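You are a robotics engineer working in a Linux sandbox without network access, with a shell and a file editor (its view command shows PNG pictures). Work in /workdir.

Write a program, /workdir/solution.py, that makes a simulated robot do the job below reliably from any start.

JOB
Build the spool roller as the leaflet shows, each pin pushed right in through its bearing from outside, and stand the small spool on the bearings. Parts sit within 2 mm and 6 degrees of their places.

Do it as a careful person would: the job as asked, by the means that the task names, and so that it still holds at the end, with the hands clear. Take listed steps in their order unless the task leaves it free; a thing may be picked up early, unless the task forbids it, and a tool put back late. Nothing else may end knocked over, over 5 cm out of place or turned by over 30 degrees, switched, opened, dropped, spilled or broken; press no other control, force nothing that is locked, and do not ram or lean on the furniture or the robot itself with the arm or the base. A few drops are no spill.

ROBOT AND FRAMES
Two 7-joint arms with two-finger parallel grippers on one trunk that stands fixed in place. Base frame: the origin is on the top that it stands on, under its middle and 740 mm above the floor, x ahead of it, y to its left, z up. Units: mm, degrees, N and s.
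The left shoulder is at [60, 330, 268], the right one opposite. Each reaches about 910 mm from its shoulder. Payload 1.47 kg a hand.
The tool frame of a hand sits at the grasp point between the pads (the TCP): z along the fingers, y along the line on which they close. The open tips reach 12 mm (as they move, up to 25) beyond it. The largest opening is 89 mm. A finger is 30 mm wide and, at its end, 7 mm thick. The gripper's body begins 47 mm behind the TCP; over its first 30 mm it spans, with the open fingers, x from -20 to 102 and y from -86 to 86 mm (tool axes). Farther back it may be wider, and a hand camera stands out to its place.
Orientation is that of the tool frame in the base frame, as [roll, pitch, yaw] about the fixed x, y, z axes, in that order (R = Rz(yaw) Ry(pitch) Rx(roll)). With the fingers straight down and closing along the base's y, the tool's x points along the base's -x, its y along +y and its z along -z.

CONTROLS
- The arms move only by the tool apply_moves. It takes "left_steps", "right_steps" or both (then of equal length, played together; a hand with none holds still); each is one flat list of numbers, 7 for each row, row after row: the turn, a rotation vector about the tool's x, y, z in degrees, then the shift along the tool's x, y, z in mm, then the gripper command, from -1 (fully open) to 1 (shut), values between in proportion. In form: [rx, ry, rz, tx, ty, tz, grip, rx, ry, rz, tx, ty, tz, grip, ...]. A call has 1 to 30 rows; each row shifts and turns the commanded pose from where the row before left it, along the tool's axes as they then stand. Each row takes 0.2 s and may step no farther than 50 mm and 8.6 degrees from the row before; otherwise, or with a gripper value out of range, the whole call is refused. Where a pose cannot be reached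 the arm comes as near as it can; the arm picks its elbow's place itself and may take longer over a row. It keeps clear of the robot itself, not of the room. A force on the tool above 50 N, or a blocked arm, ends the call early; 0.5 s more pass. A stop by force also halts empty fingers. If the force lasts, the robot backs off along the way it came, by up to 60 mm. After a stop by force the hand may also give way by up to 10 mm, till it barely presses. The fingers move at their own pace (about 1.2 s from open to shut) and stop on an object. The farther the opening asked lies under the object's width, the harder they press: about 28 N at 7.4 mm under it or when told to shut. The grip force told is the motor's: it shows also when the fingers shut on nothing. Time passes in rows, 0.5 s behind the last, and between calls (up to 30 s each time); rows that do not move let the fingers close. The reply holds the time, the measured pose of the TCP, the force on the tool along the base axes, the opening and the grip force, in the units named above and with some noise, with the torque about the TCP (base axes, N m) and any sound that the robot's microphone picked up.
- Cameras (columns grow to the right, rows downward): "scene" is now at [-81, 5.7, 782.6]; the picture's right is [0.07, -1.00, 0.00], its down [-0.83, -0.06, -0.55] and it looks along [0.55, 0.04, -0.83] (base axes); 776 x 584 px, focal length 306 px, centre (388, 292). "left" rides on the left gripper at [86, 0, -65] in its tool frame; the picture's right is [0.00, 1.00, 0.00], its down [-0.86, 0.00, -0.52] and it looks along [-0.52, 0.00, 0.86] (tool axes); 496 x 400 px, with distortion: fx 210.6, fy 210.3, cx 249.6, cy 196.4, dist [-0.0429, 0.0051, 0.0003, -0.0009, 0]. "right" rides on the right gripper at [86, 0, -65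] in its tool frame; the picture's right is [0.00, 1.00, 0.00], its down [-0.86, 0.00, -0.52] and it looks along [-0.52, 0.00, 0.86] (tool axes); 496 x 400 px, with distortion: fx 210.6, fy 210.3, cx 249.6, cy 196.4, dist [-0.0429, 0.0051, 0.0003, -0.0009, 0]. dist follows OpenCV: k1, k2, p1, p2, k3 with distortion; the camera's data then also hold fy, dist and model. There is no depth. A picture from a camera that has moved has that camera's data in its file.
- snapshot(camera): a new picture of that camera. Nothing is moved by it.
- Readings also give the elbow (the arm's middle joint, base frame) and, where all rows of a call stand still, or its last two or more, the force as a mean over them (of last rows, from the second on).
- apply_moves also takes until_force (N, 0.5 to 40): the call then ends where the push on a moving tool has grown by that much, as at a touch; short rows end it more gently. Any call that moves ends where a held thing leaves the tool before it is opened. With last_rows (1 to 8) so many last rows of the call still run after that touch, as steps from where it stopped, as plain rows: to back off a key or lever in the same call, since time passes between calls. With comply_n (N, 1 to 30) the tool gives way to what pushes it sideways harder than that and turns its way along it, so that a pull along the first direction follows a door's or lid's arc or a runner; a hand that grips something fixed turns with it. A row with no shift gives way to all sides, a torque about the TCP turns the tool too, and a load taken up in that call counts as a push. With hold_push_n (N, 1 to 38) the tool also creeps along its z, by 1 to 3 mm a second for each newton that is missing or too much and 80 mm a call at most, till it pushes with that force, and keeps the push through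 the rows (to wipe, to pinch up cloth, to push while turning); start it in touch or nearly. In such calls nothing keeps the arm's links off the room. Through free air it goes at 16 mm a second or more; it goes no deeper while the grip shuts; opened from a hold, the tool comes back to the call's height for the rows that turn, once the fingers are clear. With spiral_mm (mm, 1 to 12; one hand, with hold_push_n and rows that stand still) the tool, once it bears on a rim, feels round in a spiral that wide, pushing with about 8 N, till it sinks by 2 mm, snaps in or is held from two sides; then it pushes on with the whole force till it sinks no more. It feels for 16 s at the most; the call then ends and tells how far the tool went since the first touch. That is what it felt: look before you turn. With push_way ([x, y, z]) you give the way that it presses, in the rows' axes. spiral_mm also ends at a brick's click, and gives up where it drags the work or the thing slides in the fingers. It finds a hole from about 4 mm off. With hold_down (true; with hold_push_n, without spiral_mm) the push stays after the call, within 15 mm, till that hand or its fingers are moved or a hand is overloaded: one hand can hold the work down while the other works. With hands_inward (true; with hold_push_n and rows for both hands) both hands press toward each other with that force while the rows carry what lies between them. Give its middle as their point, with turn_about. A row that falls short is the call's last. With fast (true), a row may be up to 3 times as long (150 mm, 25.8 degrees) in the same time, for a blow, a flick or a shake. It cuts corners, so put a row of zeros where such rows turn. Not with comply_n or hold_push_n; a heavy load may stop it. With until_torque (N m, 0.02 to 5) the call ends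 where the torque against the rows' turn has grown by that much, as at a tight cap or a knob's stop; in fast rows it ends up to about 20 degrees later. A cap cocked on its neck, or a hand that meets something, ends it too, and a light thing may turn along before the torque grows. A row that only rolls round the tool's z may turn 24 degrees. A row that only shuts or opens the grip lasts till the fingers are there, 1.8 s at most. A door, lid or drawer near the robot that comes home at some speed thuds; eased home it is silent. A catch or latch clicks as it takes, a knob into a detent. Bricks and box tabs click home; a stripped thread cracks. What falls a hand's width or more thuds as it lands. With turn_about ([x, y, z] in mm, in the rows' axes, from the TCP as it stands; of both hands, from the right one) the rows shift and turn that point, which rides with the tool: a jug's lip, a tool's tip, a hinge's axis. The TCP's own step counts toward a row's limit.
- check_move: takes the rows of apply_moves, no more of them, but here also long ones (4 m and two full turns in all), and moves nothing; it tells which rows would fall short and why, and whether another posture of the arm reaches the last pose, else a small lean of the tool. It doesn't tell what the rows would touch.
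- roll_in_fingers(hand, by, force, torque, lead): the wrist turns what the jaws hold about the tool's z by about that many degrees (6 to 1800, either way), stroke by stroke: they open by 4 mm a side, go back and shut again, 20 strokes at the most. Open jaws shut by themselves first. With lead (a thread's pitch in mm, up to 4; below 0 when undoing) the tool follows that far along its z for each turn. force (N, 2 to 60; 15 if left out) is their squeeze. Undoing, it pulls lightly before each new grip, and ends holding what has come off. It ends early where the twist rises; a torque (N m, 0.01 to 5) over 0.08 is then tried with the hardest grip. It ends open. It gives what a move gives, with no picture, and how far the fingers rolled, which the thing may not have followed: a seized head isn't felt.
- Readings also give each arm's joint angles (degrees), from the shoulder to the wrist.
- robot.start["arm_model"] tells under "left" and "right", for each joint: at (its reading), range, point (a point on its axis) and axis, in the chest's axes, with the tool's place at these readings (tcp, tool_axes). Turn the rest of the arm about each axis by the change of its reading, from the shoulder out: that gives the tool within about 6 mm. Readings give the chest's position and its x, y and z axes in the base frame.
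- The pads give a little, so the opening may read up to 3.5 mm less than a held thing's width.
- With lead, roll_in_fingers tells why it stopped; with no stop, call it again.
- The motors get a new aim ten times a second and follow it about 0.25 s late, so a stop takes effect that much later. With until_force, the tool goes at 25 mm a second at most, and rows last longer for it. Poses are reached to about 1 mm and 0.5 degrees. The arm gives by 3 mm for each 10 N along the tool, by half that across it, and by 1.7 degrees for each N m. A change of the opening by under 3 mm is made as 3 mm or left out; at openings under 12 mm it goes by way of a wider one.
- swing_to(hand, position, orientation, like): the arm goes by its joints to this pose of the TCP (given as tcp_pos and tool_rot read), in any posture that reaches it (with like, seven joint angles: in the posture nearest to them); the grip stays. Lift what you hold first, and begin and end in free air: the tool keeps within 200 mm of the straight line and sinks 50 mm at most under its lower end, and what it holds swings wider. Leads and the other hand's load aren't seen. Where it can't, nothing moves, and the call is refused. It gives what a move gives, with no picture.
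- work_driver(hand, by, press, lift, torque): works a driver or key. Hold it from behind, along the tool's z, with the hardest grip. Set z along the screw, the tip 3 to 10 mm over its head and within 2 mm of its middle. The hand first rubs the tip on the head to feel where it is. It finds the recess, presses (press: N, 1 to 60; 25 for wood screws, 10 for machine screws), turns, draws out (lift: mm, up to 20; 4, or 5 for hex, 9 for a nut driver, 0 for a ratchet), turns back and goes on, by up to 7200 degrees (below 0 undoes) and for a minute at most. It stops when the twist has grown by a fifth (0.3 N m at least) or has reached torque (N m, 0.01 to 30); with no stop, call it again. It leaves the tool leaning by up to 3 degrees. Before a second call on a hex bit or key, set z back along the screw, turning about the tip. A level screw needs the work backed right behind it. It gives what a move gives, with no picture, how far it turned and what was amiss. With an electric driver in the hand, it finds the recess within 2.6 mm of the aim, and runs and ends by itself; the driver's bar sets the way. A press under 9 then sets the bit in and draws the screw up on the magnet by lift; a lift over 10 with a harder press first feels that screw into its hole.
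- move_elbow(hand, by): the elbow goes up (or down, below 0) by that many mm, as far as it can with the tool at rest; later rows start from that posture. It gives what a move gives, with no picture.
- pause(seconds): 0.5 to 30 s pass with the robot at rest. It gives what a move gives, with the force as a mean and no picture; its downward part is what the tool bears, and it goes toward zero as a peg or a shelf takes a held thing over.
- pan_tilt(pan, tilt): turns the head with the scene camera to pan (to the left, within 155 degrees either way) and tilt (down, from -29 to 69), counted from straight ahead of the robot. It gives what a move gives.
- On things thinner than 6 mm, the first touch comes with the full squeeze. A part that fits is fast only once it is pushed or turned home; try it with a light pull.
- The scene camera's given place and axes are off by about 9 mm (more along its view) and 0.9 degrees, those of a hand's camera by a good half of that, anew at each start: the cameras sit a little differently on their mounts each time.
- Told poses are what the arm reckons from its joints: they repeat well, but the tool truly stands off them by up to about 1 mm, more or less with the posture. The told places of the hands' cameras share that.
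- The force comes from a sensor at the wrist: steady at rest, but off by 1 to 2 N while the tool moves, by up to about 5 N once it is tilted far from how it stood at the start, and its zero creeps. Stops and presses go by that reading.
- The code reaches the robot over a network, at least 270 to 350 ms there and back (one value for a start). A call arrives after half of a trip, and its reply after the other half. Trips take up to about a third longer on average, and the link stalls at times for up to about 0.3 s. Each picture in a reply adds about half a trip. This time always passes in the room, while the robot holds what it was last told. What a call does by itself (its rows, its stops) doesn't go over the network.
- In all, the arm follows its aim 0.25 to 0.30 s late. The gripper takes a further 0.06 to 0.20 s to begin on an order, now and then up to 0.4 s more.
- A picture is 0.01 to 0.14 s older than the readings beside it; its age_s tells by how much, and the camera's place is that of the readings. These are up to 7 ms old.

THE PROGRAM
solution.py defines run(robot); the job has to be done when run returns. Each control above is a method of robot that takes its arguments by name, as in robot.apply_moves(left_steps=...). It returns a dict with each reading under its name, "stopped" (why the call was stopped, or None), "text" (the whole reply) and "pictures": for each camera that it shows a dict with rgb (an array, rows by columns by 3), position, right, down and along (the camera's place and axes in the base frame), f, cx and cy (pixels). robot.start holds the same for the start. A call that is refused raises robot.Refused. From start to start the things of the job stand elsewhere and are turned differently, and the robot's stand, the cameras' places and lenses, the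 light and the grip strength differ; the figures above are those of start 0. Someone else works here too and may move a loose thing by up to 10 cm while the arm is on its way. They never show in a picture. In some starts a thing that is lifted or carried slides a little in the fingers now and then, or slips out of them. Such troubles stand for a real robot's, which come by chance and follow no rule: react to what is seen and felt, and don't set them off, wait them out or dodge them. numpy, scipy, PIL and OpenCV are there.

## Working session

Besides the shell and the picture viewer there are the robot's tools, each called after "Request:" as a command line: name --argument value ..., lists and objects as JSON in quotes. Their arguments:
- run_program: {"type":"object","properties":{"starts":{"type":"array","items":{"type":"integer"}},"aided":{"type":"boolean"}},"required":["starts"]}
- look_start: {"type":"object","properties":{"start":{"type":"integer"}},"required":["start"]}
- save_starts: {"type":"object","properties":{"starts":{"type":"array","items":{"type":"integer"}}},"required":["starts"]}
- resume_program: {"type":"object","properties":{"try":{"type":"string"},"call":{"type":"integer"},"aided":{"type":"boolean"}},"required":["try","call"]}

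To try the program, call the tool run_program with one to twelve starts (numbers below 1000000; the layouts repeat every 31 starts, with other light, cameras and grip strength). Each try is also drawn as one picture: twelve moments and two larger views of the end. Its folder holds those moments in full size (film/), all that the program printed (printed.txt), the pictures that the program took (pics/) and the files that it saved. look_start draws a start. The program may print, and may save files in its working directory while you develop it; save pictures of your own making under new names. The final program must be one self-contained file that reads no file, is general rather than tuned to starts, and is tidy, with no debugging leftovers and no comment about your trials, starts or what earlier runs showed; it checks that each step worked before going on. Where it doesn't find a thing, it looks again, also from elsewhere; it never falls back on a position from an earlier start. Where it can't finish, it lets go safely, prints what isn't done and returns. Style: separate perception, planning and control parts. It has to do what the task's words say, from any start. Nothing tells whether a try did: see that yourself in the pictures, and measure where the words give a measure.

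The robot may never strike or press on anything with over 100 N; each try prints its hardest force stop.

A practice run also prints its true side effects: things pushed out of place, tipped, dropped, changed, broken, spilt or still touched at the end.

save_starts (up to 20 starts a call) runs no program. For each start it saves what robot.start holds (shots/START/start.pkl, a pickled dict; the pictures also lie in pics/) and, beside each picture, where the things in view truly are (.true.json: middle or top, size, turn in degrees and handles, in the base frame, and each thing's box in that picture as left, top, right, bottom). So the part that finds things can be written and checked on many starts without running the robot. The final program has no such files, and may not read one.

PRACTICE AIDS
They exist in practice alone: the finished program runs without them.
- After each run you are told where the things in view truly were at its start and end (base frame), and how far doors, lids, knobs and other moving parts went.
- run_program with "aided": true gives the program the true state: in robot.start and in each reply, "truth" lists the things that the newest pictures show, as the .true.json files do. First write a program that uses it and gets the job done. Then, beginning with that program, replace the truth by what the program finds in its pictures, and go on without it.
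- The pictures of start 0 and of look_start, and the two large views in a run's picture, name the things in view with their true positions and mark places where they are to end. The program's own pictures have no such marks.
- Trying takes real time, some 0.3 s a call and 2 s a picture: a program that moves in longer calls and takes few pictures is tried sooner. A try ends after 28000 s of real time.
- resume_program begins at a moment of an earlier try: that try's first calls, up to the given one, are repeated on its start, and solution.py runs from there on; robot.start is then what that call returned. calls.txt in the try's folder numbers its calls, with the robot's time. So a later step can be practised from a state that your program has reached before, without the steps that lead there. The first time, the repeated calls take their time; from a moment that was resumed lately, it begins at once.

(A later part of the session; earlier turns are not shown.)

```bash
cd /workdir; cat src/f_control.py
```

```text
# ======================================================================================
# Control
# ======================================================================================

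MOST_GIVE = 1.3    # mm for each N; a hand farther off its aim than this explains has been given a new aim


class Setback(Exception):
    """A step went wrong in a way that another try may mend."""


class Refusal(Setback):
    """The robot turned a call down; nothing moved."""


class NoWay(Setback):
    """An arm can't get to where it is wanted."""


class Stuck(Exception):
    """The job can't be finished."""


class Link:
    """The robot's controls, and its latest readings."""

    def __init__(self, robot):
        self.robot, self.reply = robot, robot.start

    def call(self, control, **arguments):
        """Works a control; gives why it was stopped, or None."""
        try:
            self.reply = getattr(self.robot, control)(**arguments)
        except self.robot.Refused as refusal:
            raise Refusal(f'{control} was refused: {refusal}') from None
        return self.reply['stopped']

    def snapshot(self, camera):
        self.call('pause', seconds=0.5)
        return self.robot.snapshot(camera=camera)['pictures'][camera]


class Arm:
    """One arm with its gripper and camera; it moves to poses given in the base frame."""

    def __init__(self, link, side):
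        self.link, self.side = link, side
        self.aim, self.grip = self.pose, self.grip_for(self.opening)
        self.mount = None       # the camera's pose in the tool frame, once it has been measured
        self.load = None        # the held thing's shape, and its pose in the tool frame
        self.taken_at = None    # the tool's pose where it last took a thing
        self.makeshift = False  # whether that thing has to be put down and taken anew before it can be fitted

    def reading(self, name):
        return np.array(self.link.reply[f'{self.side}_{name}'], float)

    @property
    def pose(self):
        turned = Rotation.from_euler('xyz', self.reading('tool_rot'), degrees=True)
        return frame(self.reading('tcp_pos'), turned.as_matrix())

    @property
    def joints(self):
        return self.reading('joint angles')

    @property
    def opening(self):
        return float(self.reading('opening'))

    @property
    def lost_load(self):
        return self.load is not None and self.opening < 3

    def check_load(self):
        if self.lost_load:
            raise Setback(f'the {self.side} hand has lost what it held')

    @staticmethod
    def grip_for(opening):
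        return float(np.interp(opening, (0, 14.8, 21.9, 44.9, 66.8, 88.7), (1, 0.66, 0.5, 0, -0.5, -1)))

    def rows(self, goal, count):
        """The flat list of rows that leads straight from the aim to a pose."""
        way, swing = goal[:3, 3] - self.aim[:3, 3], rotation_vector(inv(self.aim) @ goal)
        stations = [shift(*way * share) @ self.aim @ twist(np.r_[0, 0, 0, swing * share])
                    for share in np.linspace(0, 1, count + 1)]
        return [float(value) for a, b in zip(stations, stations[1:])
                for value in (*swing / count, *(inv(a) @ b)[:3, 3], self.grip)]

    def move(self, goal, step=30.0, until_force=None):
        """Goes straight to a pose, a step each row; tells whether it got there without a touch."""
        start, way = self.aim, goal[:3, 3] - self.aim[:3, 3]
        count = int(np.clip(np.ceil(max(norm(way) / step, norm(rotation_vector(inv(start) @ goal)) / 7)), 1, 30))
        options = {} if until_force is None else {'until_force': until_force}
        stopped = self.link.call('apply_moves', **{f'{self.side}_steps': self.rows(goal, count)}, **options)
        self.aim = goal
        if stopped and until_force and 'on the row' in stopped:
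            self.aim = shift(*way * ((self.pose - goal)[:3, 3] @ way) / max(way @ way, 1e-9)) @ goal
        elif stopped or apart(self.pose, goal) > 5 + (until_force or 0):
            self.aim = self.pose
            raise Setback(f'the {self.side} hand did not get there: {stopped or "out of reach"}')
        self.check_load()
        return not stopped

    def steer(self, goal, **options):
        """A move that makes up for how far the tool now stands off its aim."""
        return self.move(goal @ inv(self.pose) @ self.aim, **options)

    def lift(self, height, **options):
        return self.move(shift(z=height) @ self.aim, **options)

    def swing(self, goal, joints):
        """Goes by the joints to a pose, in the posture nearest to the given one."""
        angles = Rotation.from_matrix(goal[:3, :3]).as_euler('xyz', degrees=True)
        stopped = self.link.call('swing_to', hand=self.side, position=goal[:3, 3].tolist(),
                                 orientation=angles.tolist(), like=joints.tolist())
        self.aim = goal
        if stopped or apart(self.pose, goal) > 5:
            self.aim = self.pose
            raise Setback(f'the {self.side} arm did not swing through: {stopped or "out of reach"}')
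        self.check_load()

    def set_opening(self, opening):
        if abs(self.grip_for(opening) - self.grip) > 1e-3:
            self.grip = self.grip_for(opening)
            self.link.call('apply_moves', **{f'{self.side}_steps': self.rows(self.aim, 1)})

    def release(self, opening):
        self.load, self.makeshift = None, False
        self.set_opening(opening)

    def look(self):
        data = self.link.snapshot(self.side)
        return Picture(data, self.pose, self.opening, CAMERA_MOUNT if self.mount is None else self.mount, self.load)


def move_together(goals, count):
    """Moves both arms at once and lets them settle so that the forces read true; tells whether they got there."""
    steps = {}
    for arm, goal in goals.items():
        steps[f'{arm.side}_steps'] = arm.rows(goal, count) + 2 * ([0.0] * 6 + [arm.grip])
        arm.aim = goal
    stopped = arm.link.call('apply_moves', **steps)
    for arm in goals:
        if stopped or apart(arm.pose, arm.aim) > 4 + MOST_GIVE * norm(arm.reading('ft_force')):
            arm.aim = arm.pose
    return not stopped


class Pilot:
    """Takes the arms through free air, in the postures and by the routes that the planner finds."""

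    def __init__(self, link, planner):
        self.planner = planner
        self.arms = {side: Arm(link, side) for side in OWN_SIDE}
        self.parked = set()

    def other(self, arm):
        return self.arms['left' if arm.side == 'right' else 'right']

    def busy_first(self):
        """Both sides, that of an arm at work first."""
        return sorted(('right', 'left'), key=lambda side: self.arms[side] in self.parked)

    def travel(self, arm, goal, joints):
        """Goes to a pose in a given posture; tells whether there was a way."""
        other = self.other(arm)
        routes = self.planner.routes(arm.side, arm.joints, joints, arm.opening, arm.load,
                                     self.planner.body(other.side, other.joints[None], other.opening, other.load))
        LOG('route', arm.side, goal, joints, np.array(routes[0][:2]) if routes else None)
        for up, down, above in routes[:1]:
            self.parked.discard(arm)
            if up:
                arm.lift(up)
            try:
                arm.swing(shift(z=down) @ goal, above)
            except Refusal:
                return False
            if down:
                arm.move(goal)
        return bool(routes)

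    def go(self, arm, paths, opening, among=None):
        """Goes to the start of the path that suits the arm best, the earlier ones preferred; gives its index."""
        merits, postures = self.planner.rate(arm.side, paths, opening, arm.load, among)
        costs = abs(postures[:, :, 0] - arm.joints)[..., :3].max(2) / 60 + np.arange(len(paths))[:, None]
        for index in np.argsort(np.nan_to_num(costs) - merits, axis=None)[:5]:
            path, elbow = np.unravel_index(index, merits.shape)
            if merits[path, elbow] > -3:
                self.make_way(self.other(arm), self.planner.body(arm.side, postures[path, elbow], opening, arm.load))
                if self.travel(arm, paths[path][0], postures[path, elbow, 0]):
                    return int(path)
        raise NoWay(f'the {arm.side} arm finds no way to where it is needed')

    def make_way(self, arm, body):
        """Parks a parked arm anew where the other one would come too near it."""
        if arm in self.parked and self.planner.room(arm.side, arm.joints, arm.opening, arm.load, body) < 20:
            self.parked.discard(arm)
            self.park(arm, [body])

    def park(self, arm, shunned=()):
        if arm not in self.parked:
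            poses, blocks = self.planner.park_poses(arm.side, shunned)
            self.go(arm, [[pose] for pose in poses], FULL_OPENING, blocks)
            self.parked.add(arm)

    def calibrate(self, arm):
        """Measures where a hand's camera sits, from views of its fingers against different parts of the table."""
        self.alone(arm).set_opening(FULL_OPENING)
        pictures = []
        for pose in self.planner.finger_views(arm.side):
            with suppress(NoWay):
                self.go(arm, [[pose]], FULL_OPENING)
                pictures.append(arm.look())
                arm.mount = camera_mount(pictures)
            if arm.mount is not None:
                return
        raise Setback(f'the {arm.side} camera does not show the fingers well')

    def alone(self, arm):
        """Gets the other arm out of this one's way."""
        self.park(self.other(arm))
        return arm
```

```bash
cd /workdir; sed -n 1,330p src/g_job.py
```

```text
# ======================================================================================
# The job
# ======================================================================================

PIN_HOME = 1.2          # a pin that stands out less than this is right in
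PIN_STARTED = 18.5      # one that stands out less than this is well into the outer cheek
FORCE_LIMIT = 50.0      # the force at which the robot stops itself


class Job:
    """Looks at the roller, does the first step that is still open, and looks again."""

    def __init__(self, robot):
        self.link, self.bench = Link(robot), Bench()
        self.planner = Planner(robot.start, self.bench)
        self.pilot = Pilot(self.link, self.planner)
        self.arms = self.pilot.arms
        self.built = self.done = False
        self.tries = Counter()
        self.fumbled = []    # tool poses at which a stray part was not caught

    def run(self):
        self.bench.survey(Picture(self.link.reply['pictures']['scene']), ['leaflet'])
        self.bench.unsure.add('leaflet')
        try:
            self.work()
        except Stuck as stuck:
            print(f'Not done: {stuck}. {len(self.empty_forks())} bearings, '
                  f'{len(FORKS) - len(self.bench.pins) + len(self.proud_pins())} pins and the spool are not in place.')
        for arm in sorted(self.arms.values(), key=lambda hand: hand.load is None):
            self.clear_hand(arm)

    def work(self):
        shaken = False
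        while not self.done:
            try:
                if shaken:
                    self.recover()
                shaken = False
                self.allow(50, 'the steps lead nowhere')
                self.next_step()
            except Setback as setback:
                print(f'Setback: {setback}.')
                self.allow(20, 'too much went wrong')
                if isinstance(setback, NoWay):
                    self.bench.unsure.update(('leaflet', 'base'))
                shaken = True

    def allow(self, most, reason):
        """Counts a try, and gives up for this reason after so many."""
        self.tries[reason] += 1
        if self.tries[reason] > most:
            raise Stuck(reason)

    def empty_forks(self):
        return [fork for fork in FORKS if fork not in self.bench.bearings]

    def proud_pins(self):
        return [fork for fork, standout in self.bench.pins.items() if standout > PIN_HOME]

    def next_step(self):
        if self.bench.unsure:
            self.survey()
        for arm in self.arms.values():
            if arm.mount is None:
                self.pilot.calibrate(arm)
        if self.holder() and self.holder().makeshift:
            self.put_down(self.holder())
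        if self.built:
            return self.stand_spool()
        self.inspect()
        empty, proud = self.empty_forks(), self.proud_pins()
        if not empty and not proud and len(self.bench.pins) == len(FORKS):
            self.built = True
        elif self.set_base():
            pass
        elif empty:
            self.fit_bearing(empty[0])
        elif proud:
            self.press_again(proud[0])
        else:
            self.fit_next_pin()

    def recover(self):
        """Notes what has left the fingers, and brings low hands up out of the work."""
        self.link.call('pause', seconds=2)
        for arm in self.arms.values():
            if arm.lost_load:
                if is_spool(arm.load):
                    self.bench.unsure.add('spool')
                self.bench.lost_at = arm.pose[:3, 3]
                arm.release(40)
            if arm.pose[2, 3] < 90:
                arm.lift(90 - arm.pose[2, 3], step=10)

    def clear_hand(self, arm):
        """Puts down what a hand still holds, and takes it well away from the work."""
        for _ in range(3):
            try:
                self.recover()
                if arm.load is not None:
                    self.put_down(arm)
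                return self.pilot.park(arm)
            except Setback as setback:
                print(f'Setback: {setback}.')

    # Looking --------------------------------------------------------------------------

    def overviews(self):
        """Pictures of the table: from the scene camera with the arms out of its view, then from the raised hands."""
        for arm in self.arms.values():
            self.pilot.park(arm)
        for pan, tilt in (0, 55), (20, 50), (-20, 50), (0, 40):
            self.link.call('pan_tilt', pan=pan, tilt=tilt)
            yield Picture(self.link.snapshot('scene'))
        for arm, (x, y) in itertools.product(self.arms.values(), ((480, 250), (600, 60))):
            with suppress(NoWay):
                above = shift(x, OWN_SIDE[arm.side] * y, PARK_HEIGHT) @ FINGERS_DOWN
                self.pilot.go(self.pilot.alone(arm), [[pose] for pose in both_ways(above)], arm.opening)
                yield arm.look()

    def survey(self, names=()):
        """Finds the named things and all missing ones; one that does not show is taken to be where it was seen."""
        self.bench.unsure.update(names)
        for picture in self.overviews():
            self.bench.survey(picture, self.bench.missing())
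            if not self.bench.unsure:
                return
        missing = ' and the '.join(self.bench.missing())
        self.allow(2, f'the {missing} could not be found')
        if all(getattr(self.bench, name) is not None for name in self.bench.unsure):
            self.bench.unsure.clear()
        raise Setback(f'no camera shows the {missing}')

    def view_base(self, arm, yaws):
        """A picture of the base from above, with the hand at one of these angles to it."""
        bench = self.bench
        for _ in range(4):
            thought = bench.base
            self.pilot.go(arm, [[view_pose(thought[:2, 3], heading(thought) + yaw, 115)] for yaw in yaws], arm.opening)
            picture = arm.look()
            surprise = bench.see_base(picture)
            if surprise is None:
                self.survey()
                continue
            if bench.correction is None:
                bench.correct((bench.base - thought)[:2, 3] * (apart(bench.base, thought) < 35))
            if surprise < 20:
                return picture
        raise Setback('the base is not seen well')

    def inspect(self):
        """Reads off which parts are in the base; looks from its other end as well where one seems to be gone."""
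        bench, arm = self.bench, self.pilot.alone(self.holder() or self.arms['right'])
        picture = self.view_base(arm, (0, 180))
        bench.see_forks([picture])
        accounted = len(bench.placed(BEARINGS)) + len(bench.placed(PINS)) + (arm.load is not None)
        if 0 < accounted < 2 * len(FORKS):
            base, opposite = bench.base, heading(arm.pose) - heading(bench.base) + 180
            with suppress(NoWay):
                second = self.view_base(arm, opposite + np.array([0, 25, -25]))
                bench.see_forks([picture, second] if apart(base, bench.base) < 3 else [second])

    def check_base(self, arm, allowance):
        """Measures the base from where the hand is; gives the picture."""
        picture = arm.look()
        surprise = self.bench.see_base(picture)
        if surprise is None or surprise > allowance:
            raise Setback('the base is not where it was')
        return picture

    def view_tray(self):
        """Looks at the whole tray from the pins' side, and reads off which parts are on it."""
        arm, bench = self.pilot.alone(self.arms['right']), self.bench
        for _ in range(3):
            thought = bench.tray
            self.pilot.go(arm, [[thought @ upright(0, -10, -90, 200) @ FINGERS_DOWN]], arm.opening)
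            picture = arm.look()
            tray = TRAY_KIND.locate(picture, thought, [(LEAFLET, bench.leaflet)])
            if tray is None:
                self.survey(['tray'])
                continue
            bench.tray = upright(*tray[:2, 3], heading(tray))
            if apart(tray, thought) < 30:
                return bench.see_stock(picture)
        raise Setback('the tray is not seen well')

    def look_from(self, choices):
        """One hand's pictures, one from each choice of tool poses to which it finds a way over the table."""
        choices = [[[pose] for pose in poses if self.bench.inside_table([(pose @ CAMERA_MOUNT)[:3, 3]])[0] > 0]
                   for poses in choices]
        if not any(choices):
            return []
        side, merit = self.planner.best_side(sum(choices, []), SEARCH_OPENING, self.pilot.busy_first())
        pictures = []
        for paths in filter(None, choices) if merit > 0 else ():
            arm = self.pilot.alone(self.arms[side])
            arm.set_opening(SEARCH_OPENING)
            with suppress(NoWay):
                self.pilot.go(arm, paths, SEARCH_OPENING)
                pictures.append(arm.look())
        return pictures

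    def find_stray(self, part):
        """Searches the table outward from where a part was lost, looking round the likeliest place after each view."""
        bench, suspects = self.bench, []
        visited = np.zeros((0, 3))

        def promise(suspect):
            return suspect[0] - 0.16 * (norm(visited - suspect[1], axis=1) < 12).sum()

        for count, lookout in enumerate(self.planner.lookouts(bench.tray[:3, 3] if bench.lost_at is None
                                                              else bench.lost_at)):
            yaw = 100 * (count + self.tries[f'a {part.name} is lost'])
            for picture in self.look_from([[view_pose(lookout, yaw + way, 150) for way in (0, 180, 90, -90)]]):
                suspects += bench.suspects(part, picture)
            suspects = [suspect for suspect in suspects if promise(suspect) > 0.25]
            LOG('suspects', np.array([[fit[0], *fit[1]] for fit in suspects]))
            if suspects:
                _, place = max(suspects, key=promise)
                pictures = self.look_from([[slant_view(place, yaw + third + aside) for aside in (0, 25, -25, 50, -50)]
                                           for third in (0, 120, 240)])
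                state = part.measure(pictures, place, bench) if len(pictures) > 1 else None
                if state is not None:
                    bench.lost_at = state[:3]
                    return state
                visited = np.vstack([visited, place])
        self.allow(1, f'a {part.name} is lost')
        raise Setback(f'a {part.name} is not found')

    # Gripping -------------------------------------------------------------------------

    def holder(self):
        return next((arm for arm in self.arms.values() if arm.load is not None), None)

    @staticmethod
    def grasp(arm, hold, name):
        """Comes down on a thing with open fingers and shuts them on it; gives its pose in the tool frame."""
        tool, wide = hold.place @ hold.grip, arm.opening
        if not arm.steer(tool, step=5, until_force=4):
            if apart(arm.pose, tool) > 3:
                raise Setback(f'the fingers met something on their way to the {name}')
            arm.move(shift(z=arm.pose[2, 3] - arm.aim[2, 3] + 0.7) @ arm.aim)
        arm.set_opening(0)
        LOG('grasp', inv(tool) @ arm.pose, arm.opening, arm.reading('ft_force'))
        if not hold.width - 3 < arm.opening < hold.width + 1.5:
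            found = arm.opening
            arm.set_opening(wide)
            raise Setback(f'the fingers shut to {found:.0f} mm on the {name}')
        arm.taken_at, arm.makeshift, held = arm.pose, not hold.fits, inv(hold.grip)
        held[[0, 2], 3] = (inv(arm.pose) @ hold.place)[[0, 2], 3]
        return held

    def put_down(self, arm):
        """Puts the spool back where it was taken, or lays a small part on an open place of the table."""
        goals, among = [arm.taken_at], None
        if not is_spool(arm.load):
            goals = self.planner.places_to_lay(arm.side, arm.taken_at, arm.load)
            among = self.planner.obstacles() + [column(*self.bench.base[:2, 3], BASE_SWEEP, TAB_TOP)]
        paths = [[shift(z=60) @ goal, goal] for goal in goals]
        goal = goals[self.pilot.go(self.pilot.alone(arm), paths, arm.opening, among)]
        if arm.move(shift(z=14) @ goal, step=8, until_force=3):
            arm.steer(shift(z=0.3) @ goal, step=2.5, until_force=3)
        self.bench.lost_at = (goal @ arm.load[1])[:3, 3]
        arm.release(arm.opening + 12)
        arm.lift(60, step=15)

    def nudge(self, part, state):
        """Pushes a part out of a tight spot with the shut fingers, where they have room for that."""
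        stroke = self.planner.pick_stroke(part.shape, part.pose(state))
        if stroke is None:
            return
        paths = [[shift(z=50) @ start, start, end] for start, end in zip(*map(both_ways, stroke))]
        arm = self.pilot.alone(self.arms[self.planner.best_side(paths, 0, self.pilot.busy_first())[0]])
        _, start, end = paths[self.pilot.go(arm, paths, arm.opening)]
        arm.set_opening(0)
        if arm.move(shift(z=22) @ start, step=10, until_force=4) and arm.steer(start, step=4, until_force=3):
            arm.steer(end, step=4, until_force=5)
            self.bench.lost_at = state[:3] + (arm.pose - start)[:3, 3]
        arm.lift(50, step=10)

    def fetch_stray(self, part, holds, wanted):
        """Finds and takes a part that has left its place; one that lies awkwardly is first laid down elsewhere."""
        for _ in range(3):
            state = self.find_stray(part)
            bonuses = {side: 12 * (side in wanted) - 3 * k for k, side in enumerate(self.pilot.busy_first())}
            pick = self.planner.pick_hold(holds(part.pose(state)), bonuses, self.fumbled)
            if pick is None:
                self.allow(4, f'a {part.name} lies where the fingers cannot get at it')
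                self.nudge(part, state)
                raise Setback(f'the fingers had no room at the {part.name}')
            side, hold, opening = pick
            arm, tool = self.pilot.alone(self.arms[side]), hold.place @ hold.grip
            self.fumbled.append(tool)
            self.pilot.go(arm, [[shift(z=50) @ tool, tool]], opening)
            arm.set_opening(opening)
            arm.move(shift(z=22) @ tool, step=10, until_force=5)
            closer, support = part.refine([arm.look()], state, (1, 1, 0, 0, 0), [(BASE, self.bench.base)])
            LOG('closer', support, closer - state)
            if support > 0.5:
                hold = hold._replace(place=shift(*(closer - state)[:3]) @ hold.place)
            arm.load = part.shape, self.grasp(arm, hold, part.name)
            self.fumbled.pop()
            arm.lift(60, step=12)
            if hold.fits:
                return arm
            self.put_down(arm)
        raise Setback(f'the {part.name} cannot be taken so that it fits')

    @contextmanager
    def taking(self, part, index):
        """Counts a miss against a part's place on the tray unless the part is taken from it."""
        self.bench.misses[part, index] += 1
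        self.bench.lost_at = self.bench.stock[part][index][:3, 3]
        yield self.bench.stock[part][index]
        self.bench.misses[part, index] -= 1
        del self.bench.stock[part][index]

    # The base -------------------------------------------------------------------------

    def set_base(self):
        """Moves the base to where both hands can work on it, unless it is there; tells whether it did."""
        base = self.bench.base
        merit = self.planner.rate_work_poses([base])[0] if abs(heading(base)) < 50 else -np.inf
        if merit > AMPLE_ROOM - 10:
            return False
        goal, best = self.planner.work_pose(base)
        LOG('work pose', merit, best, goal)
```

```bash
cd /workdir; sed -n 330,630p src/g_job.py; cat dev/inj2.py; cat dev/dbg.py
```

```text
        LOG('work pose', merit, best, goal)
        if merit > best - 8:
            return False
        self.move_base(goal, [wrap(heading(goal) - heading(base), 180)])
        return True

    def move_base(self, goal, twists):
        """Takes the base by its tabs, carries it to the goal's place and turns it there by one of the angles."""
        bench, ways = self.bench, list(itertools.product(twists, both_ways(BASE_GRIP)))

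        def path(angle, grip):
            there = upright(*goal[:2, 3], heading(bench.base), bench.base[2, 3] + 2)
            return ([shift(z=55) @ bench.base @ grip, bench.base @ grip]
                    + [there @ turn('z', angle * share) @ grip for share in np.linspace(0, 1, 5)])

        paths = [path(*way) for way in ways]
        free_first = sorted(('right', 'left'), key=lambda side: self.arms[side].load is not None)
        arm = self.pilot.alone(self.arms[self.planner.best_side(paths, 82, free_first)[0]])
        if arm.load is not None:
            self.put_down(arm)
        angle, grip = ways[self.pilot.go(arm, paths, 82)]
        arm.set_opening(82)
        self.check_base(arm, 10)
        above, _, *stations = path(angle, grip)
        arm.move(above)
        self.grasp(arm, Hold(bench.base, grip, BASE_GRIP_WIDTH), 'base')
        try:
            arm.lift(2)
            for station in stations[::2]:
                if not arm.move(station, step=10, until_force=8):
                    raise Setback('the base met something')
            arm.lift(-2)
        finally:
            bench.base = arm.pose @ inv(grip)
            arm.set_opening(82)
        arm.lift(55)

    # The bearings ---------------------------------------------------------------------

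    def fetch_bearing(self):
        """Takes a bearing, a stray one first; gives the arm that holds it."""
        self.view_tray()
        if len(self.bench.placed(BEARINGS)) < len(FORKS):
            return self.fetch_stray(BEARINGS, bearing_holds, OWN_SIDE)
        with self.taking(BEARINGS, min(self.bench.stock[BEARINGS])) as rough:
            paths = [[shift(z=height) @ place @ BEARING_GRIP for height in (50, 0)] for place in both_ways(rough)]
            arm = self.pilot.alone(self.arms[self.planner.best_side(paths, 22)[0]])
            rough = both_ways(rough)[self.pilot.go(arm, paths, 22)]
            arm.set_opening(22)
            arm.move(shift(z=22) @ rough @ BEARING_GRIP, step=10, until_force=5)
            bearing = measure_pocketed_bearing(arm.look(), rough)
            if bearing is None:
                raise Setback('the bearing is not where it was')
            arm.load = BEARING, self.grasp(arm, Hold(bearing, BEARING_GRIP, BEARING_WIDTH), 'bearing')
        arm.lift(55, step=12)
        return arm

    def fit_bearing(self, fork):
        """Lowers a bearing into a fork's slot as far as the fingers allow, and lets it drop onto its seat."""
        arm, bench = self.holder() or self.fetch_bearing(), self.bench
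        grip, entry = inv(arm.load[1]), CHEEK_TOP + BEARING_RADIUS - AXLE_Z
        stride, least_depth = (0.8, 1.5) if arm.opening > 2 * BEARING_WIDTH else (0.5, 6)

        def over(height, aside=0.0):
            return bench.base @ seat @ shift(0, aside, height) @ grip

        seats = both_ways(bearing_seat(fork))[::-fork[0]]
        paths = [[shift(z=height) @ bench.base @ seat @ grip for height in (50, 5)] for seat in seats]
        seat = seats[self.pilot.go(arm, paths, arm.opening)]
        self.check_base(arm, 10)
        for aside in stride * np.array([0, 1, -1, 2, -2, 3, -3]):
            arm.steer(over(entry + 9), step=10, until_force=4)
            self.check_base(arm, 6)
            arm.steer(over(entry + 5, aside), step=2, until_force=4)
            arm.steer(over(entry + 1.5, aside), step=2, until_force=4)
            arm.steer(over(3, aside), step=2.5, until_force=3)
            LOG('bearing in', aside, inv(bench.base @ seat) @ arm.pose @ inv(grip))
            if arm.pose[2, 3] < over(entry - least_depth)[2, 3]:
                break
        else:
            arm.makeshift = True
            raise Setback('the bearing does not go into its slot')
        arm.move(shift(z=arm.pose[2, 3] - arm.aim[2, 3] + 0.7) @ arm.aim)
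        bench.lost_at = over(0)[:3, 3]
        arm.release(arm.opening + 7)
        arm.lift(40)

    # The pins -------------------------------------------------------------------------

    def fit_next_pin(self):
        """Has a hand fit a pin on its own side of the base, or turns the base round where none can."""
        bench = self.bench
        vacant = {side: [fork for fork in FORKS if fork[1] == OWN_SIDE[side] and fork not in bench.pins]
                  for side in OWN_SIDE}
        arm = self.holder() or self.fetch_pin([side for side in vacant if vacant[side]])
        if arm is None or not vacant[arm.side]:
            self.move_base(bench.base, (180, -180))
        else:
            self.fit_pin(arm, vacant[arm.side][0])

    def fetch_pin(self, wanted):
        """Takes a pin, a stray one first; gives the arm that holds it, or None where no wanted arm gets at one."""
        self.view_tray()
        if len(self.bench.placed(PINS)) < len(FORKS):
            return self.fetch_stray(PINS, pin_holds, wanted)
        side, index = self.planner.pick_pin(self.bench.stock[PINS], wanted)
        if side not in wanted:
            return None
        arm = self.pilot.alone(self.arms[side])
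        with self.taking(PINS, index) as rough:
            self.pilot.go(arm, [[shift(z=height) @ rough @ PIN_GRIP for height in (65, 0)]], 30)
            arm.set_opening(30)
            arm.move(shift(z=24) @ rough @ PIN_GRIP, step=10, until_force=5)
            pin = racked_pin(arm.look(), rough)
            if pin is None:
                raise Setback('the pin is not where it was')
            arm.load = PIN, self.grasp(arm, Hold(pin, PIN_GRIP, HEAD_WIDTH), 'pin')
        arm.lift(70, step=12)
        return arm

    def fit_pin(self, arm, fork):
        """Starts the held pin in its hole, takes the fingers behind its head and presses it home."""
        ready = self.bench.base @ pin_seat(fork) @ shift(-32) @ inv(arm.load[1])
        self.pilot.go(arm, [[shift(z=50) @ ready, ready]], 30)
        self.check_base(arm, 10)
        with self.backed(arm, fork) as standout:
            to_go = self.start_pin(arm, fork, standout)
            pin = arm.aim @ arm.load[1]
            self.bench.lost_at = pin[:3, 3]
            arm.release(26)
            arm.move(pin @ shift(-19) @ PIN_GRIP, step=8)
            arm.set_opening(0)
            self.press_pin(arm, fork, standout, max(to_go, 13), 25)

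    def press_again(self, fork):
        self.allow(8, 'a pin does not go right in')
        if self.holder():
            self.put_down(self.holder())
        arm = self.pilot.alone(self.arms['left' if fork[1] == OWN_SIDE['left'] else 'right'])
        to_go = self.bench.pins[fork]
        ready = press_pose(self.bench.base, fork, HEAD_LENGTH + to_go + 6, PRESS_LEAN)
        self.pilot.go(arm, [[shift(z=50) @ ready, ready]], arm.opening)
        arm.set_opening(0)
        self.check_base(arm, 10)
        with self.backed(arm, fork) as standout:
            if not arm.move(ready, step=8, until_force=4):
                raise Setback('the fingers met something behind the pin')
            self.press_pin(arm, fork, standout, to_go, 44)

    @contextmanager
    def backed(self, arm, fork):
        """Has the other hand back the base in line with a fork's pin; both hands draw back afterwards.

        Yields a function that tells, from both hands' poses, how far a point stands out of the fork."""
        bench, helper, opposite = self.bench, self.pilot.other(arm), (fork[0], -fork[1])
        head = HEAD_LENGTH + max(bench.pins[opposite], 0) if opposite in bench.pins else 0
        ready, against = (press_pose(bench.base, opposite, head + gap, BACKING_LEAN) for gap in (6, -0.5))
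        outward = bench.base[:3, 1] * fork[1]
        self.pilot.go(helper, [[shift(z=50) @ ready, ready]], helper.opening)
        helper.set_opening(0)
        if not helper.move(ready, step=8, until_force=4):
            raise Setback('the backing fingers met something')
        helper.steer(against, step=2)

        def standout(point):
            return (point - helper.pose @ PRESS_EDGE)[:3, 3] @ outward - 2 * FORK_FACE_Y - head

        try:
            yield standout
        finally:
            if arm.load is not None and standout(arm.pose @ arm.load[1]) < PIN_STARTED:
                arm.release(26)
            back = {arm: 30 if arm.load is not None and arm.pose[2, 3] < 70 else 7, helper: -7}
            move_together({hand: shift(*outward * way) @ hand.pose for hand, way in back.items()}, 8)
            move_together({hand: shift(z=55) @ hand.aim for hand in back}, 4)

    def start_pin(self, arm, fork, standout):
        """Feeds the pin through the outer cheek until it meets the tight fit; tells how far it has still to go."""
        def at(to_go, aside=0.0, up=0.0):
            return self.bench.base @ pin_seat(fork) @ shift(-to_go, aside, up + 0.6) @ inv(arm.load[1])

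        if not arm.move(at(32), step=8, until_force=4):
            raise Setback('the pin met something beside the base')
        for aside, up in (0, 0), (0, 1.4), (0, -1.6), (1.5, 0), (-1.5, 0):
            arm.load = PIN, measure_held_pin(self.check_base(arm, 8), arm.load[1])
            arm.steer(at(28.5, aside, up), step=2)
            arm.steer(at(25.5, aside, up), step=2)
            arm.steer(at(4, aside, up), step=2.5, until_force=5)
            LOG('pin in', aside, up, standout(arm.pose @ arm.load[1]), inv(at(0)) @ arm.pose,
                self.bench.base[:3, :3].T @ arm.reading('ft_force'))
            if standout(arm.pose @ arm.load[1]) < PIN_STARTED:
                arm.move(shift(*(arm.pose - arm.aim)[:3, 3]) @ arm.aim @ shift(2))
                return standout(arm.pose @ arm.load[1])
            arm.move(at(32), step=5)
        arm.makeshift = True
        raise Setback('the pin does not go into its hole')

    def press_pin(self, arm, fork, standout, to_go, least_force):
        """Both hands close in along the pin, each kept on its line, until it is home or the robot stops them."""
        base, helper, before = self.bench.base, self.pilot.other(arm), np.inf
        arm.move(press_pose(base, fork, HEAD_LENGTH + to_go + 4, PRESS_LEAN), step=5, until_force=6)
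        for _ in range(40):
            force = max(norm(hand.reading('ft_force')) for hand in (arm, helper))
            left_over = standout(arm.pose @ PRESS_EDGE) - HEAD_LENGTH
            LOG('press', force, left_over, *[(inv(base) @ hand.pose @ PRESS_EDGE)[:3, 3].round(1) for hand in (arm, helper)], *[(base[:3, :3].T @ hand.reading('ft_force')).round() for hand in (arm, helper)])
            if left_over < -6:
                raise Setback('the fingers are not on the pin')
            if force > least_force and before - 0.4 < left_over < -0.3:
                return
            before, stride, goals = left_over, np.clip(0.2 * (FORCE_LIMIT - force) - 0.3, 0.8, 3), {}
            for hand, side in (arm, fork[1]), (helper, -fork[1]):
                x, _, z = (inv(base) @ hand.pose @ PRESS_EDGE)[:3, 3]
                rise = 0.7 * (AXLE_Z - z) + 0.15 * hand.reading('ft_force')[2]
                goals[hand] = shift(*base[:3, :3] @ (0.5 * (fork[0] * FORK_X - x), -side * stride, rise)) @ hand.aim
            if not move_together(goals, 1):
                return

    # The spool ------------------------------------------------------------------------

    def fetch_spool(self):
        """Takes the spool by its flanges; gives the arm that holds it."""
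        bench, grips, among = self.bench, both_ways(SPOOL_GRIP), self.planner.obstacles(spool=False)
        for _ in range(4):
            thought = bench.spool
            paths = [[shift(z=height) @ thought @ grip for height in (100, 0)] for grip in grips]
            side, _ = self.planner.best_side(paths, FULL_OPENING, self.pilot.busy_first(), among)
            arm = self.pilot.alone(self.arms[side])
            grip = grips[self.pilot.go(arm, paths, FULL_OPENING, among)]
            arm.set_opening(FULL_OPENING)
            spool = SPOOL_KIND.locate(arm.look(), thought, [(LEAFLET, bench.leaflet)])
            if spool is None:
                self.survey(['spool'])
                continue
            bench.spool = spool
            if apart(spool, thought) < 8 and abs(wrap(heading(spool) - heading(thought))) < 8:
                break
        else:
            raise Setback('the spool is not seen well')
        if not arm.move(shift(z=60) @ spool @ grip, until_force=5):
            raise Setback('the fingers met something above the spool')
        arm.load = SPOOL, self.grasp(arm, Hold(spool, grip, SPOOL_WIDTH), 'spool')
        arm.lift(max(SPOOL_SEATED_Z + 45 - spool[2, 3], 30), step=10)
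        return arm

    def stand_spool(self):
        """Lowers the spool between the tabs onto the bearings, and checks how it stands."""
        self.allow(6, 'the spool does not come to stand on the bearings')
        arm, bench = self.holder() or self.fetch_spool(), self.bench
        near = np.copysign(100, (inv(bench.base) @ arm.pose)[1, 3])
        ways = [(aside, upright(0, 0, angle, SPOOL_SEATED_Z)) for aside in (near, -near) for angle in (0, 180)]
        paths = [[bench.base @ shift(0, y, z) @ seat @ SPOOL_GRIP for y, z in ((aside, 45), (0, 45), (0, 0))]
                 for aside, seat in ways]
        aside, seat = ways[self.pilot.go(self.pilot.alone(arm), paths, arm.opening)]
        picture = self.check_base(arm, 25)
        held = measure_spool(picture, picture.tool @ arm.load[1], held=True)
        if held is None:
            arm.makeshift = True
            raise Setback('the spool does not sit in the fingers as it was taken')
        arm.load = SPOOL, inv(picture.tool) @ held
        seated = bench.base @ seat @ FINGERS_DOWN @ shift(*-arm.load[1][:3, 3])
        arm.lift((seated - arm.pose)[2, 3] + 45, step=10)
        if not (arm.move(shift(z=45) @ seated, step=15, until_force=5)
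                and arm.steer(shift(z=22) @ seated, step=5, until_force=3)):
            raise Setback('the spool met something above the roller')
        arm.steer(shift(z=-5) @ seated, step=2.5, until_force=3)
        LOG('spool down', inv(seated) @ arm.pose, arm.reading('ft_force'))
        if apart(arm.pose, seated) > 4:
            arm.lift(45, step=10)
            raise Setback('the spool does not come down onto the bearings')
        arm.release(70)
        bench.spool = bench.base @ seat
        arm.lift(80, step=15)
        arm.move(shift(*0.7 * aside * bench.base[:3, 1]) @ arm.aim)
        self.check_spool(arm.look(), seat)

    def check_spool(self, picture, seat):
        bench = self.bench
        spool = measure_spool(picture, bench.spool, held=False)
        if spool is None:
            bench.unsure.add('spool')
            raise Setback('the spool is not where it was stood')
        bench.spool = spool
        bench.see_base(picture)
        off = inv(bench.base @ seat) @ spool
        LOG('spool', off)
        if norm(off[:3, 3]) > 2.5 or off[1, 1] < np.cos(np.radians(4)):
            raise Setback('the spool does not sit right')
        self.done = True


def run(robot):
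    Job(robot).run()

# practice only: lets the spool go during its carry, to see how it lands
def _spool_test():
    old_swing=Arm.swing
    def swing(self,goal,joints):
        if is_spool(self.load):
            rng=np.random.default_rng(int(abs(goal[0,3])*100))
            q=self.joints+(joints-self.joints)*rng.uniform(0.1,1.0)
            T=J[0].planner.chains[self.side].forward(q[None])[0][0]
            old_swing(self,T,q)
            way=unit(goal[:3,3]-T[:3,3]+1e-3); self.grip=self.grip_for(60)
            self.link.call('apply_moves',**{f'{self.side}_steps':self.rows(shift(*way*90)@self.aim,4)})
            print('Setback injected spool drop',T[:3,3].round())
            self.set_opening(0); self.check_load()
        return old_swing(self,goal,joints)
    Arm.swing=swing
    def inspect(self):
        self.view_base(self.pilot.alone(self.arms['right']),(0,180)); J.append(self); self.set_base(); self.stand_spool()
    Job.inspect=inspect
J=[]
_spool_test()
import pickle as _pk,sys,linecache
np.set_printoptions(precision=2,suppress=True,linewidth=170)
_n=[0]
import builtins as _b
_logf=open('log.txt','w')
def print(*a):
    _b.print(*a,file=_logf,flush=True)
    if a and isinstance(a[0],str) and (a[0].startswith(('Setback','Not done','   stop','   heard'))): _b.print(f'[call {_c[0]}]',*[str(x)[:130] for x in a])
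def _wrap_look():
    old=Picture.__init__
    def init(self,data,tool=None,opening=None,mount=None,load=None):
        old(self,data,tool,opening,mount,load)
        _n[0]+=1; self.n=_n[0]
        if mount is CAMERA_MOUNT and sys._getframe(1).f_lineno and 'camera_mount' in linecache.getline(sys._getframe(1).f_code.co_filename,sys._getframe(1).f_lineno): _n[0]-=1; return
        if SAVE: _pk.dump(dict(data=data,tool=tool,opening=opening,mount=mount,load=None if load is None else ([k for k in ('PIN','SPOOL','BEARING') if globals()[k] is load[0]][0],load[1])),open(f'p{_n[0]:03d}.pkl','wb'))
    Picture.__init__=init
SAVE=True
_wrap_look()
def six(T): return np.r_[T[:3,3],rotation_vector(T)].round(2)
_TR=[None]
def truths(reply):
    T={}
    for t in reply.get('truth',[]): T.setdefault(t['name'],[]).append(t)
    return T

def LOG(*a):
    def f(x):
        if isinstance(x,np.ndarray): return str(six(x) if x.shape==(4,4) and (x[3]==(0,0,0,1)).all() else x.round(2))
        if isinstance(x,(float,np.floating)): return f'{x:.2f}'
        if isinstance(x,Kind): return [k for k,v in globals().items() if v is x and k.endswith('KIND')][0]
        return str(x)
    print(f'   [p{_n[0]}]',*map(f,a))

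def _trace():
    for name in ('inspect','move_base','fetch_bearing','fit_bearing','fetch_pin','fit_pin','press_again','fetch_spool','stand_spool','survey','recover','fetch_stray','put_down','find_stray'):
        def make(name,old):
            def f(self,*a,**k):
                print('==',name,[x for x in a if isinstance(x,(tuple,list))],'t',self.link.reply['time_s'],'call',_c[0]);return old(self,*a,**k)
            return f
        if hasattr(Job,name): setattr(Job,name,make(name,getattr(Job,name)))
    oc,os_=Link.call,Link.snapshot
    def call(self,*a,**k):
        _c[0]+=1;r=oc(self,*a,**k)
        if r and 'on the row' not in r: print('   stop',_c[0],r)
        for l in self.reply['text'].split('\n'):
            if 'sound' in l.lower() or 'heard' in l: print('   heard',_c[0],l[:150])
        return r
    def snap(self,c):
        self.call('pause',seconds=0.5); full=self.robot.snapshot(camera=c); _c[0]+=1
        if 'truth' in full: _pk.dump(full['truth'],open(f't{_n[0]+1:03d}.pkl','wb')); _TR[0]=full['truth']
        return full['pictures'][c]
    Link.call,Link.snapshot=call,snap
_c=[0]
_trace()

def _truth_log():
    old=SmallPart.measure
    def measure(self,pictures,place,bench):
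        r=old(self,pictures,place,bench)
        T=[t for t in (_TR[0] or []) if self.name in t['name'] and norm(np.array(t['centre'][:2])-place[:2])<30]
        print('      measured',None if r is None else r.round(1),'truth',[(t['centre'],t['yaw'],t['tilt']) for t in T])
        return r
    SmallPart.measure=measure
_truth_log()
_run=run
def run(robot):
    if 'scene' not in robot.start.get('pictures',{}):
        robot.start['pictures']=robot.snapshot(camera='scene')['pictures']; _c[0]+=1
    _run(robot)
```

```bash
cd /workdir; cat dev/s0.py | head -40; cat dev/t46.py; cat dev/w6.py; cat dev/v3.py; cat dev/sub.py; cat dev/mk.sh; cat dev/sl.sh; ls runs | tail -30; ls runs/048_start2 runs/047_start2 | head -90
```

```text
exec(open('/workdir/dev/view.py').read())
def ldx(r,n):
    d=pickle.load(open(f'/workdir/runs/{r}/p{n:03d}.pkl','rb'))
    if d.get('load'): d['load']=(globals()[d['load'][0]],d['load'][1])
    return Picture(**d)
def cases(name,prefix='03[3-4]'):
    for r in sorted(glob.glob(f'/workdir/runs/{prefix}_*/shots.pkl')):
        r=r.split('/')[-2]; d=pickle.load(open(f'/workdir/runs/{r}/state.pkl','rb')); sh=pickle.load(open(f'/workdir/runs/{r}/shots.pkl','rb'))
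        b=Bench(); vars(b).update(d['bench'])
        T=[t for t in d['truth'] if t['name'] in('skate bearing','axle pin')]
        for k,t in enumerate(T):
            ps=[ldx(r,n) for n,tag in sh if tag==k]
            if ps and name in t['name']: yield r,b,t,ps
def crop(p,c,items=(),h=30,sc=4):
    u=p.project(np.array([c],float))[0]
    return draw(p,items,sc,[max(u[0]-h,0),max(u[1]-h,0),u[0]+h,u[1]+h])
if __name__=='__main__' and len(sys.argv)>1 and sys.argv[0].endswith('s0.py'):
    ims=[]
    for r,b,t,ps in cases(sys.argv[1]):
        print(r,t['centre'],t['yaw'],t['tilt']); ims+=[crop(p,t['centre']) for p in ps]
    mont(ims,8)
exec(open('/workdir/dev/s0.py').read().split("if __name__")[0])
exec(open('/workdir/dev/w6.py').read().split("if sys.argv[0]")[0].split('\n',1)[1])
def LOG(*a): pass
for r,n in (('044_start4',101),('044_start4',103),('044_start4',105),('044_start1',80),('044_start3',129),('044_start5',108)):
    p=ldx(r,n); t=time.time(); h=measure_spool(p,p.tool@p.load[1],True); print(r,n,None if h is None else (inv(p.tool)@h)[:3,3].round(1),round(time.time()-t,1))
st,b=bench_of(2); b.base=upright(499,21,0); b.bearings={(1,-1),(-1,1),(-1,-1)}
pl=Planner(st,b); t=time.time()
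s=pl.pick_stroke(BEARING,BEARINGS.pose([539.7,19.8,20.2,92.3,32.1])); print([six(x) for x in s] if s else None,time.time()-t)
for s in range(31):
    try: st,b=bench_of(s)
    except Exception as e: continue
    if b.leaflet is None: continue
    pl=Planner(st,b); b.base,_=pl.work_pose(b.base)
    flat=BEARINGS.pose([*b.tray[:2,3],7.5,0,90]); out=[]
    h=[h for h in bearing_holds(flat) if not h.fits and h.cost==0 and (h.place@h.grip)[2,2]<-0.99][0]
    for side in OWN_SIDE:
        tool=h.place@h.grip; load=(BEARING,inv(h.grip))
        g=pl.places_to_lay(side,tool,load)[0]; at=(g@load[1])[:3,3]
        pk=pl.pick_hold(bearing_holds(BEARINGS.pose([*at[:2],3.5,0,90])),{'left':0,'right':0},[])
        T=pk[1].place@pk[1].grip; m,q=pl.rate(pk[0],[[T]],30); q=q[0,m[0].argmax(),0]
        out.append(f"{at[:2].round()} {pk[0]} fits {pk[1].fits} m {m.max():.0f} j6 {q[5]:.0f}")
    print(s,*out,sep=' | ')
exec(open('/workdir/dev/view.py').read())
import json,time
def bench_of(s):
    st=pickle.load(open(f'/workdir/shots/{s}/start.pkl','rb')); T={}
    for c in ('left','right','scene'):
        for t in json.load(open(f'/workdir/shots/{s}/pics/000_{c}.true.json'))['things']: T[t['name']]=t
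    b=Bench(); b.survey(Picture(st['pictures']['scene']),['leaflet','tray'])
    P=lambda n,z=0: upright(*T[n]['centre'][:2],T[n]['yaw'],z)
    b.base=P('roller base'); b.spool=P('small spool',75.5); b.spool_tray=P('small spool'); b.tray=P('roller parts tray') if b.tray is None else b.tray
    return st,b
if sys.argv[0].endswith('w6.py'):
  for s in map(int,sys.argv[1:]) if len(sys.argv)>1 else range(31):
    try: st,b=bench_of(s)
    except Exception as e: print(s,'x',e); continue
    pl=Planner(st,b); t=time.time(); g,m=pl.work_pose(b.base)
    lev=max(FORK_X-(inv(g)@np.r_[pl.chains[sd].points[0],1])[0] for sd in OWN_SIDE)
    print(s,b.base[:2,3],'->',six(g)[[0,1,5]],f'merit {m:.0f} lever {lev:.0f} room {m+max(lev-STIFF_LEVER,0)/6:.0f} {time.time()-t:.1f}s',None if b.leaflet is None else six(b.leaflet)[[0,1,5]].round())
exec(open('/workdir/dev/view.py').read())
ims=[]
for a in sys.argv[2:]:
    r,n=a.split(':')[:2]; d=pickle.load(open(f'/workdir/runs/{r}/p{int(n):03d}.pkl','rb'))
    im=d['data']['rgb'][...,::-1]
    if a.count(':')>1:
        x0,y0,x1,y1=map(int,a.split(':')[2].split(','));im=im[y0:y1,x0:x1]
    s=760/im.shape[1]*2/int(sys.argv[1])
    ims.append(cv2.resize(im,None,fx=s,fy=s,interpolation=cv2.INTER_CUBIC))
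mont(ims,int(sys.argv[1]))
def sub(p,*pairs):
    p='/workdir/src/'+p;s=open(p).read()
    for a,b in zip(pairs[::2],pairs[1::2]):
        assert s.count(a)==1,(p,a,s.count(a))
        s=s.replace(a,b)
    open(p,'w').write(s)
cd /workdir; cat src/[a-z]_*.py dev/dbg.py $1 > solution.py; python -c "import ast;ast.parse(open(\"solution.py\").read())"
grep -v "route\|KIND\|pocket\|racked\|teal in\|press \|standout\|suspects\|^ \[\|^== inspect\|^== recover\|^== fetch\|^== find\|mount\|closer\|leaflet\| base 0\| tray 0\|\] spool 0... \[\|held pin 0.\(0\|1\|2\). \[[ -]*0. *0. *-\?[01]" runs/$1/log.txt | sed 's/  */ /g; s/stray \([0-9.]* [0-9.]*\).*/stray \1/' | cut -c1-150
041_start41
041_start43
041_start44
041_start45
041_start90
043_start0
043_start2
044_start1
044_start10
044_start12
044_start13
044_start2
044_start3
044_start4
044_start5
044_start6
044_start7
044_start8
044_start9
045_start4
046_start0
046_start2
046_start3
046_start5
046_start6
046_start9
047_start2
047_start5
047_start9
048_start2
runs/047_start2:
calls.txt
film
film.png
log.txt
p001.pkl
p002.pkl
p003.pkl
p004.pkl
p005.pkl
p006.pkl
p007.pkl
p008.pkl
p009.pkl
p010.pkl
p011.pkl
p012.pkl
p013.pkl
p014.pkl
p015.pkl
p016.pkl
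p017.pkl
p018.pkl
p019.pkl
p020.pkl
p021.pkl
p022.pkl
p023.pkl
p024.pkl
p025.pkl
p026.pkl
p027.pkl
p028.pkl
p029.pkl
p030.pkl
p031.pkl
p032.pkl
p033.pkl
p034.pkl
p035.pkl
p036.pkl
p037.pkl
p038.pkl
p039.pkl
p040.pkl
p041.pkl
p042.pkl
p043.pkl
p044.pkl
p045.pkl
p046.pkl
p047.pkl
p048.pkl
p049.pkl
p050.pkl
p051.pkl
p052.pkl
p053.pkl
p054.pkl
p055.pkl
p056.pkl
p057.pkl
p058.pkl
p059.pkl
p060.pkl
p061.pkl
p062.pkl
p063.pkl
p064.pkl
p065.pkl
p066.pkl
p067.pkl
p068.pkl
p069.pkl
p070.pkl
p071.pkl
p072.pkl
p073.pkl
p074.pkl
pics
printed.txt
solution.py
t002.pkl
t003.pkl
t004.pkl
t005.pkl
t006.pkl
t007.pkl
t008.pkl
t009.pkl
```

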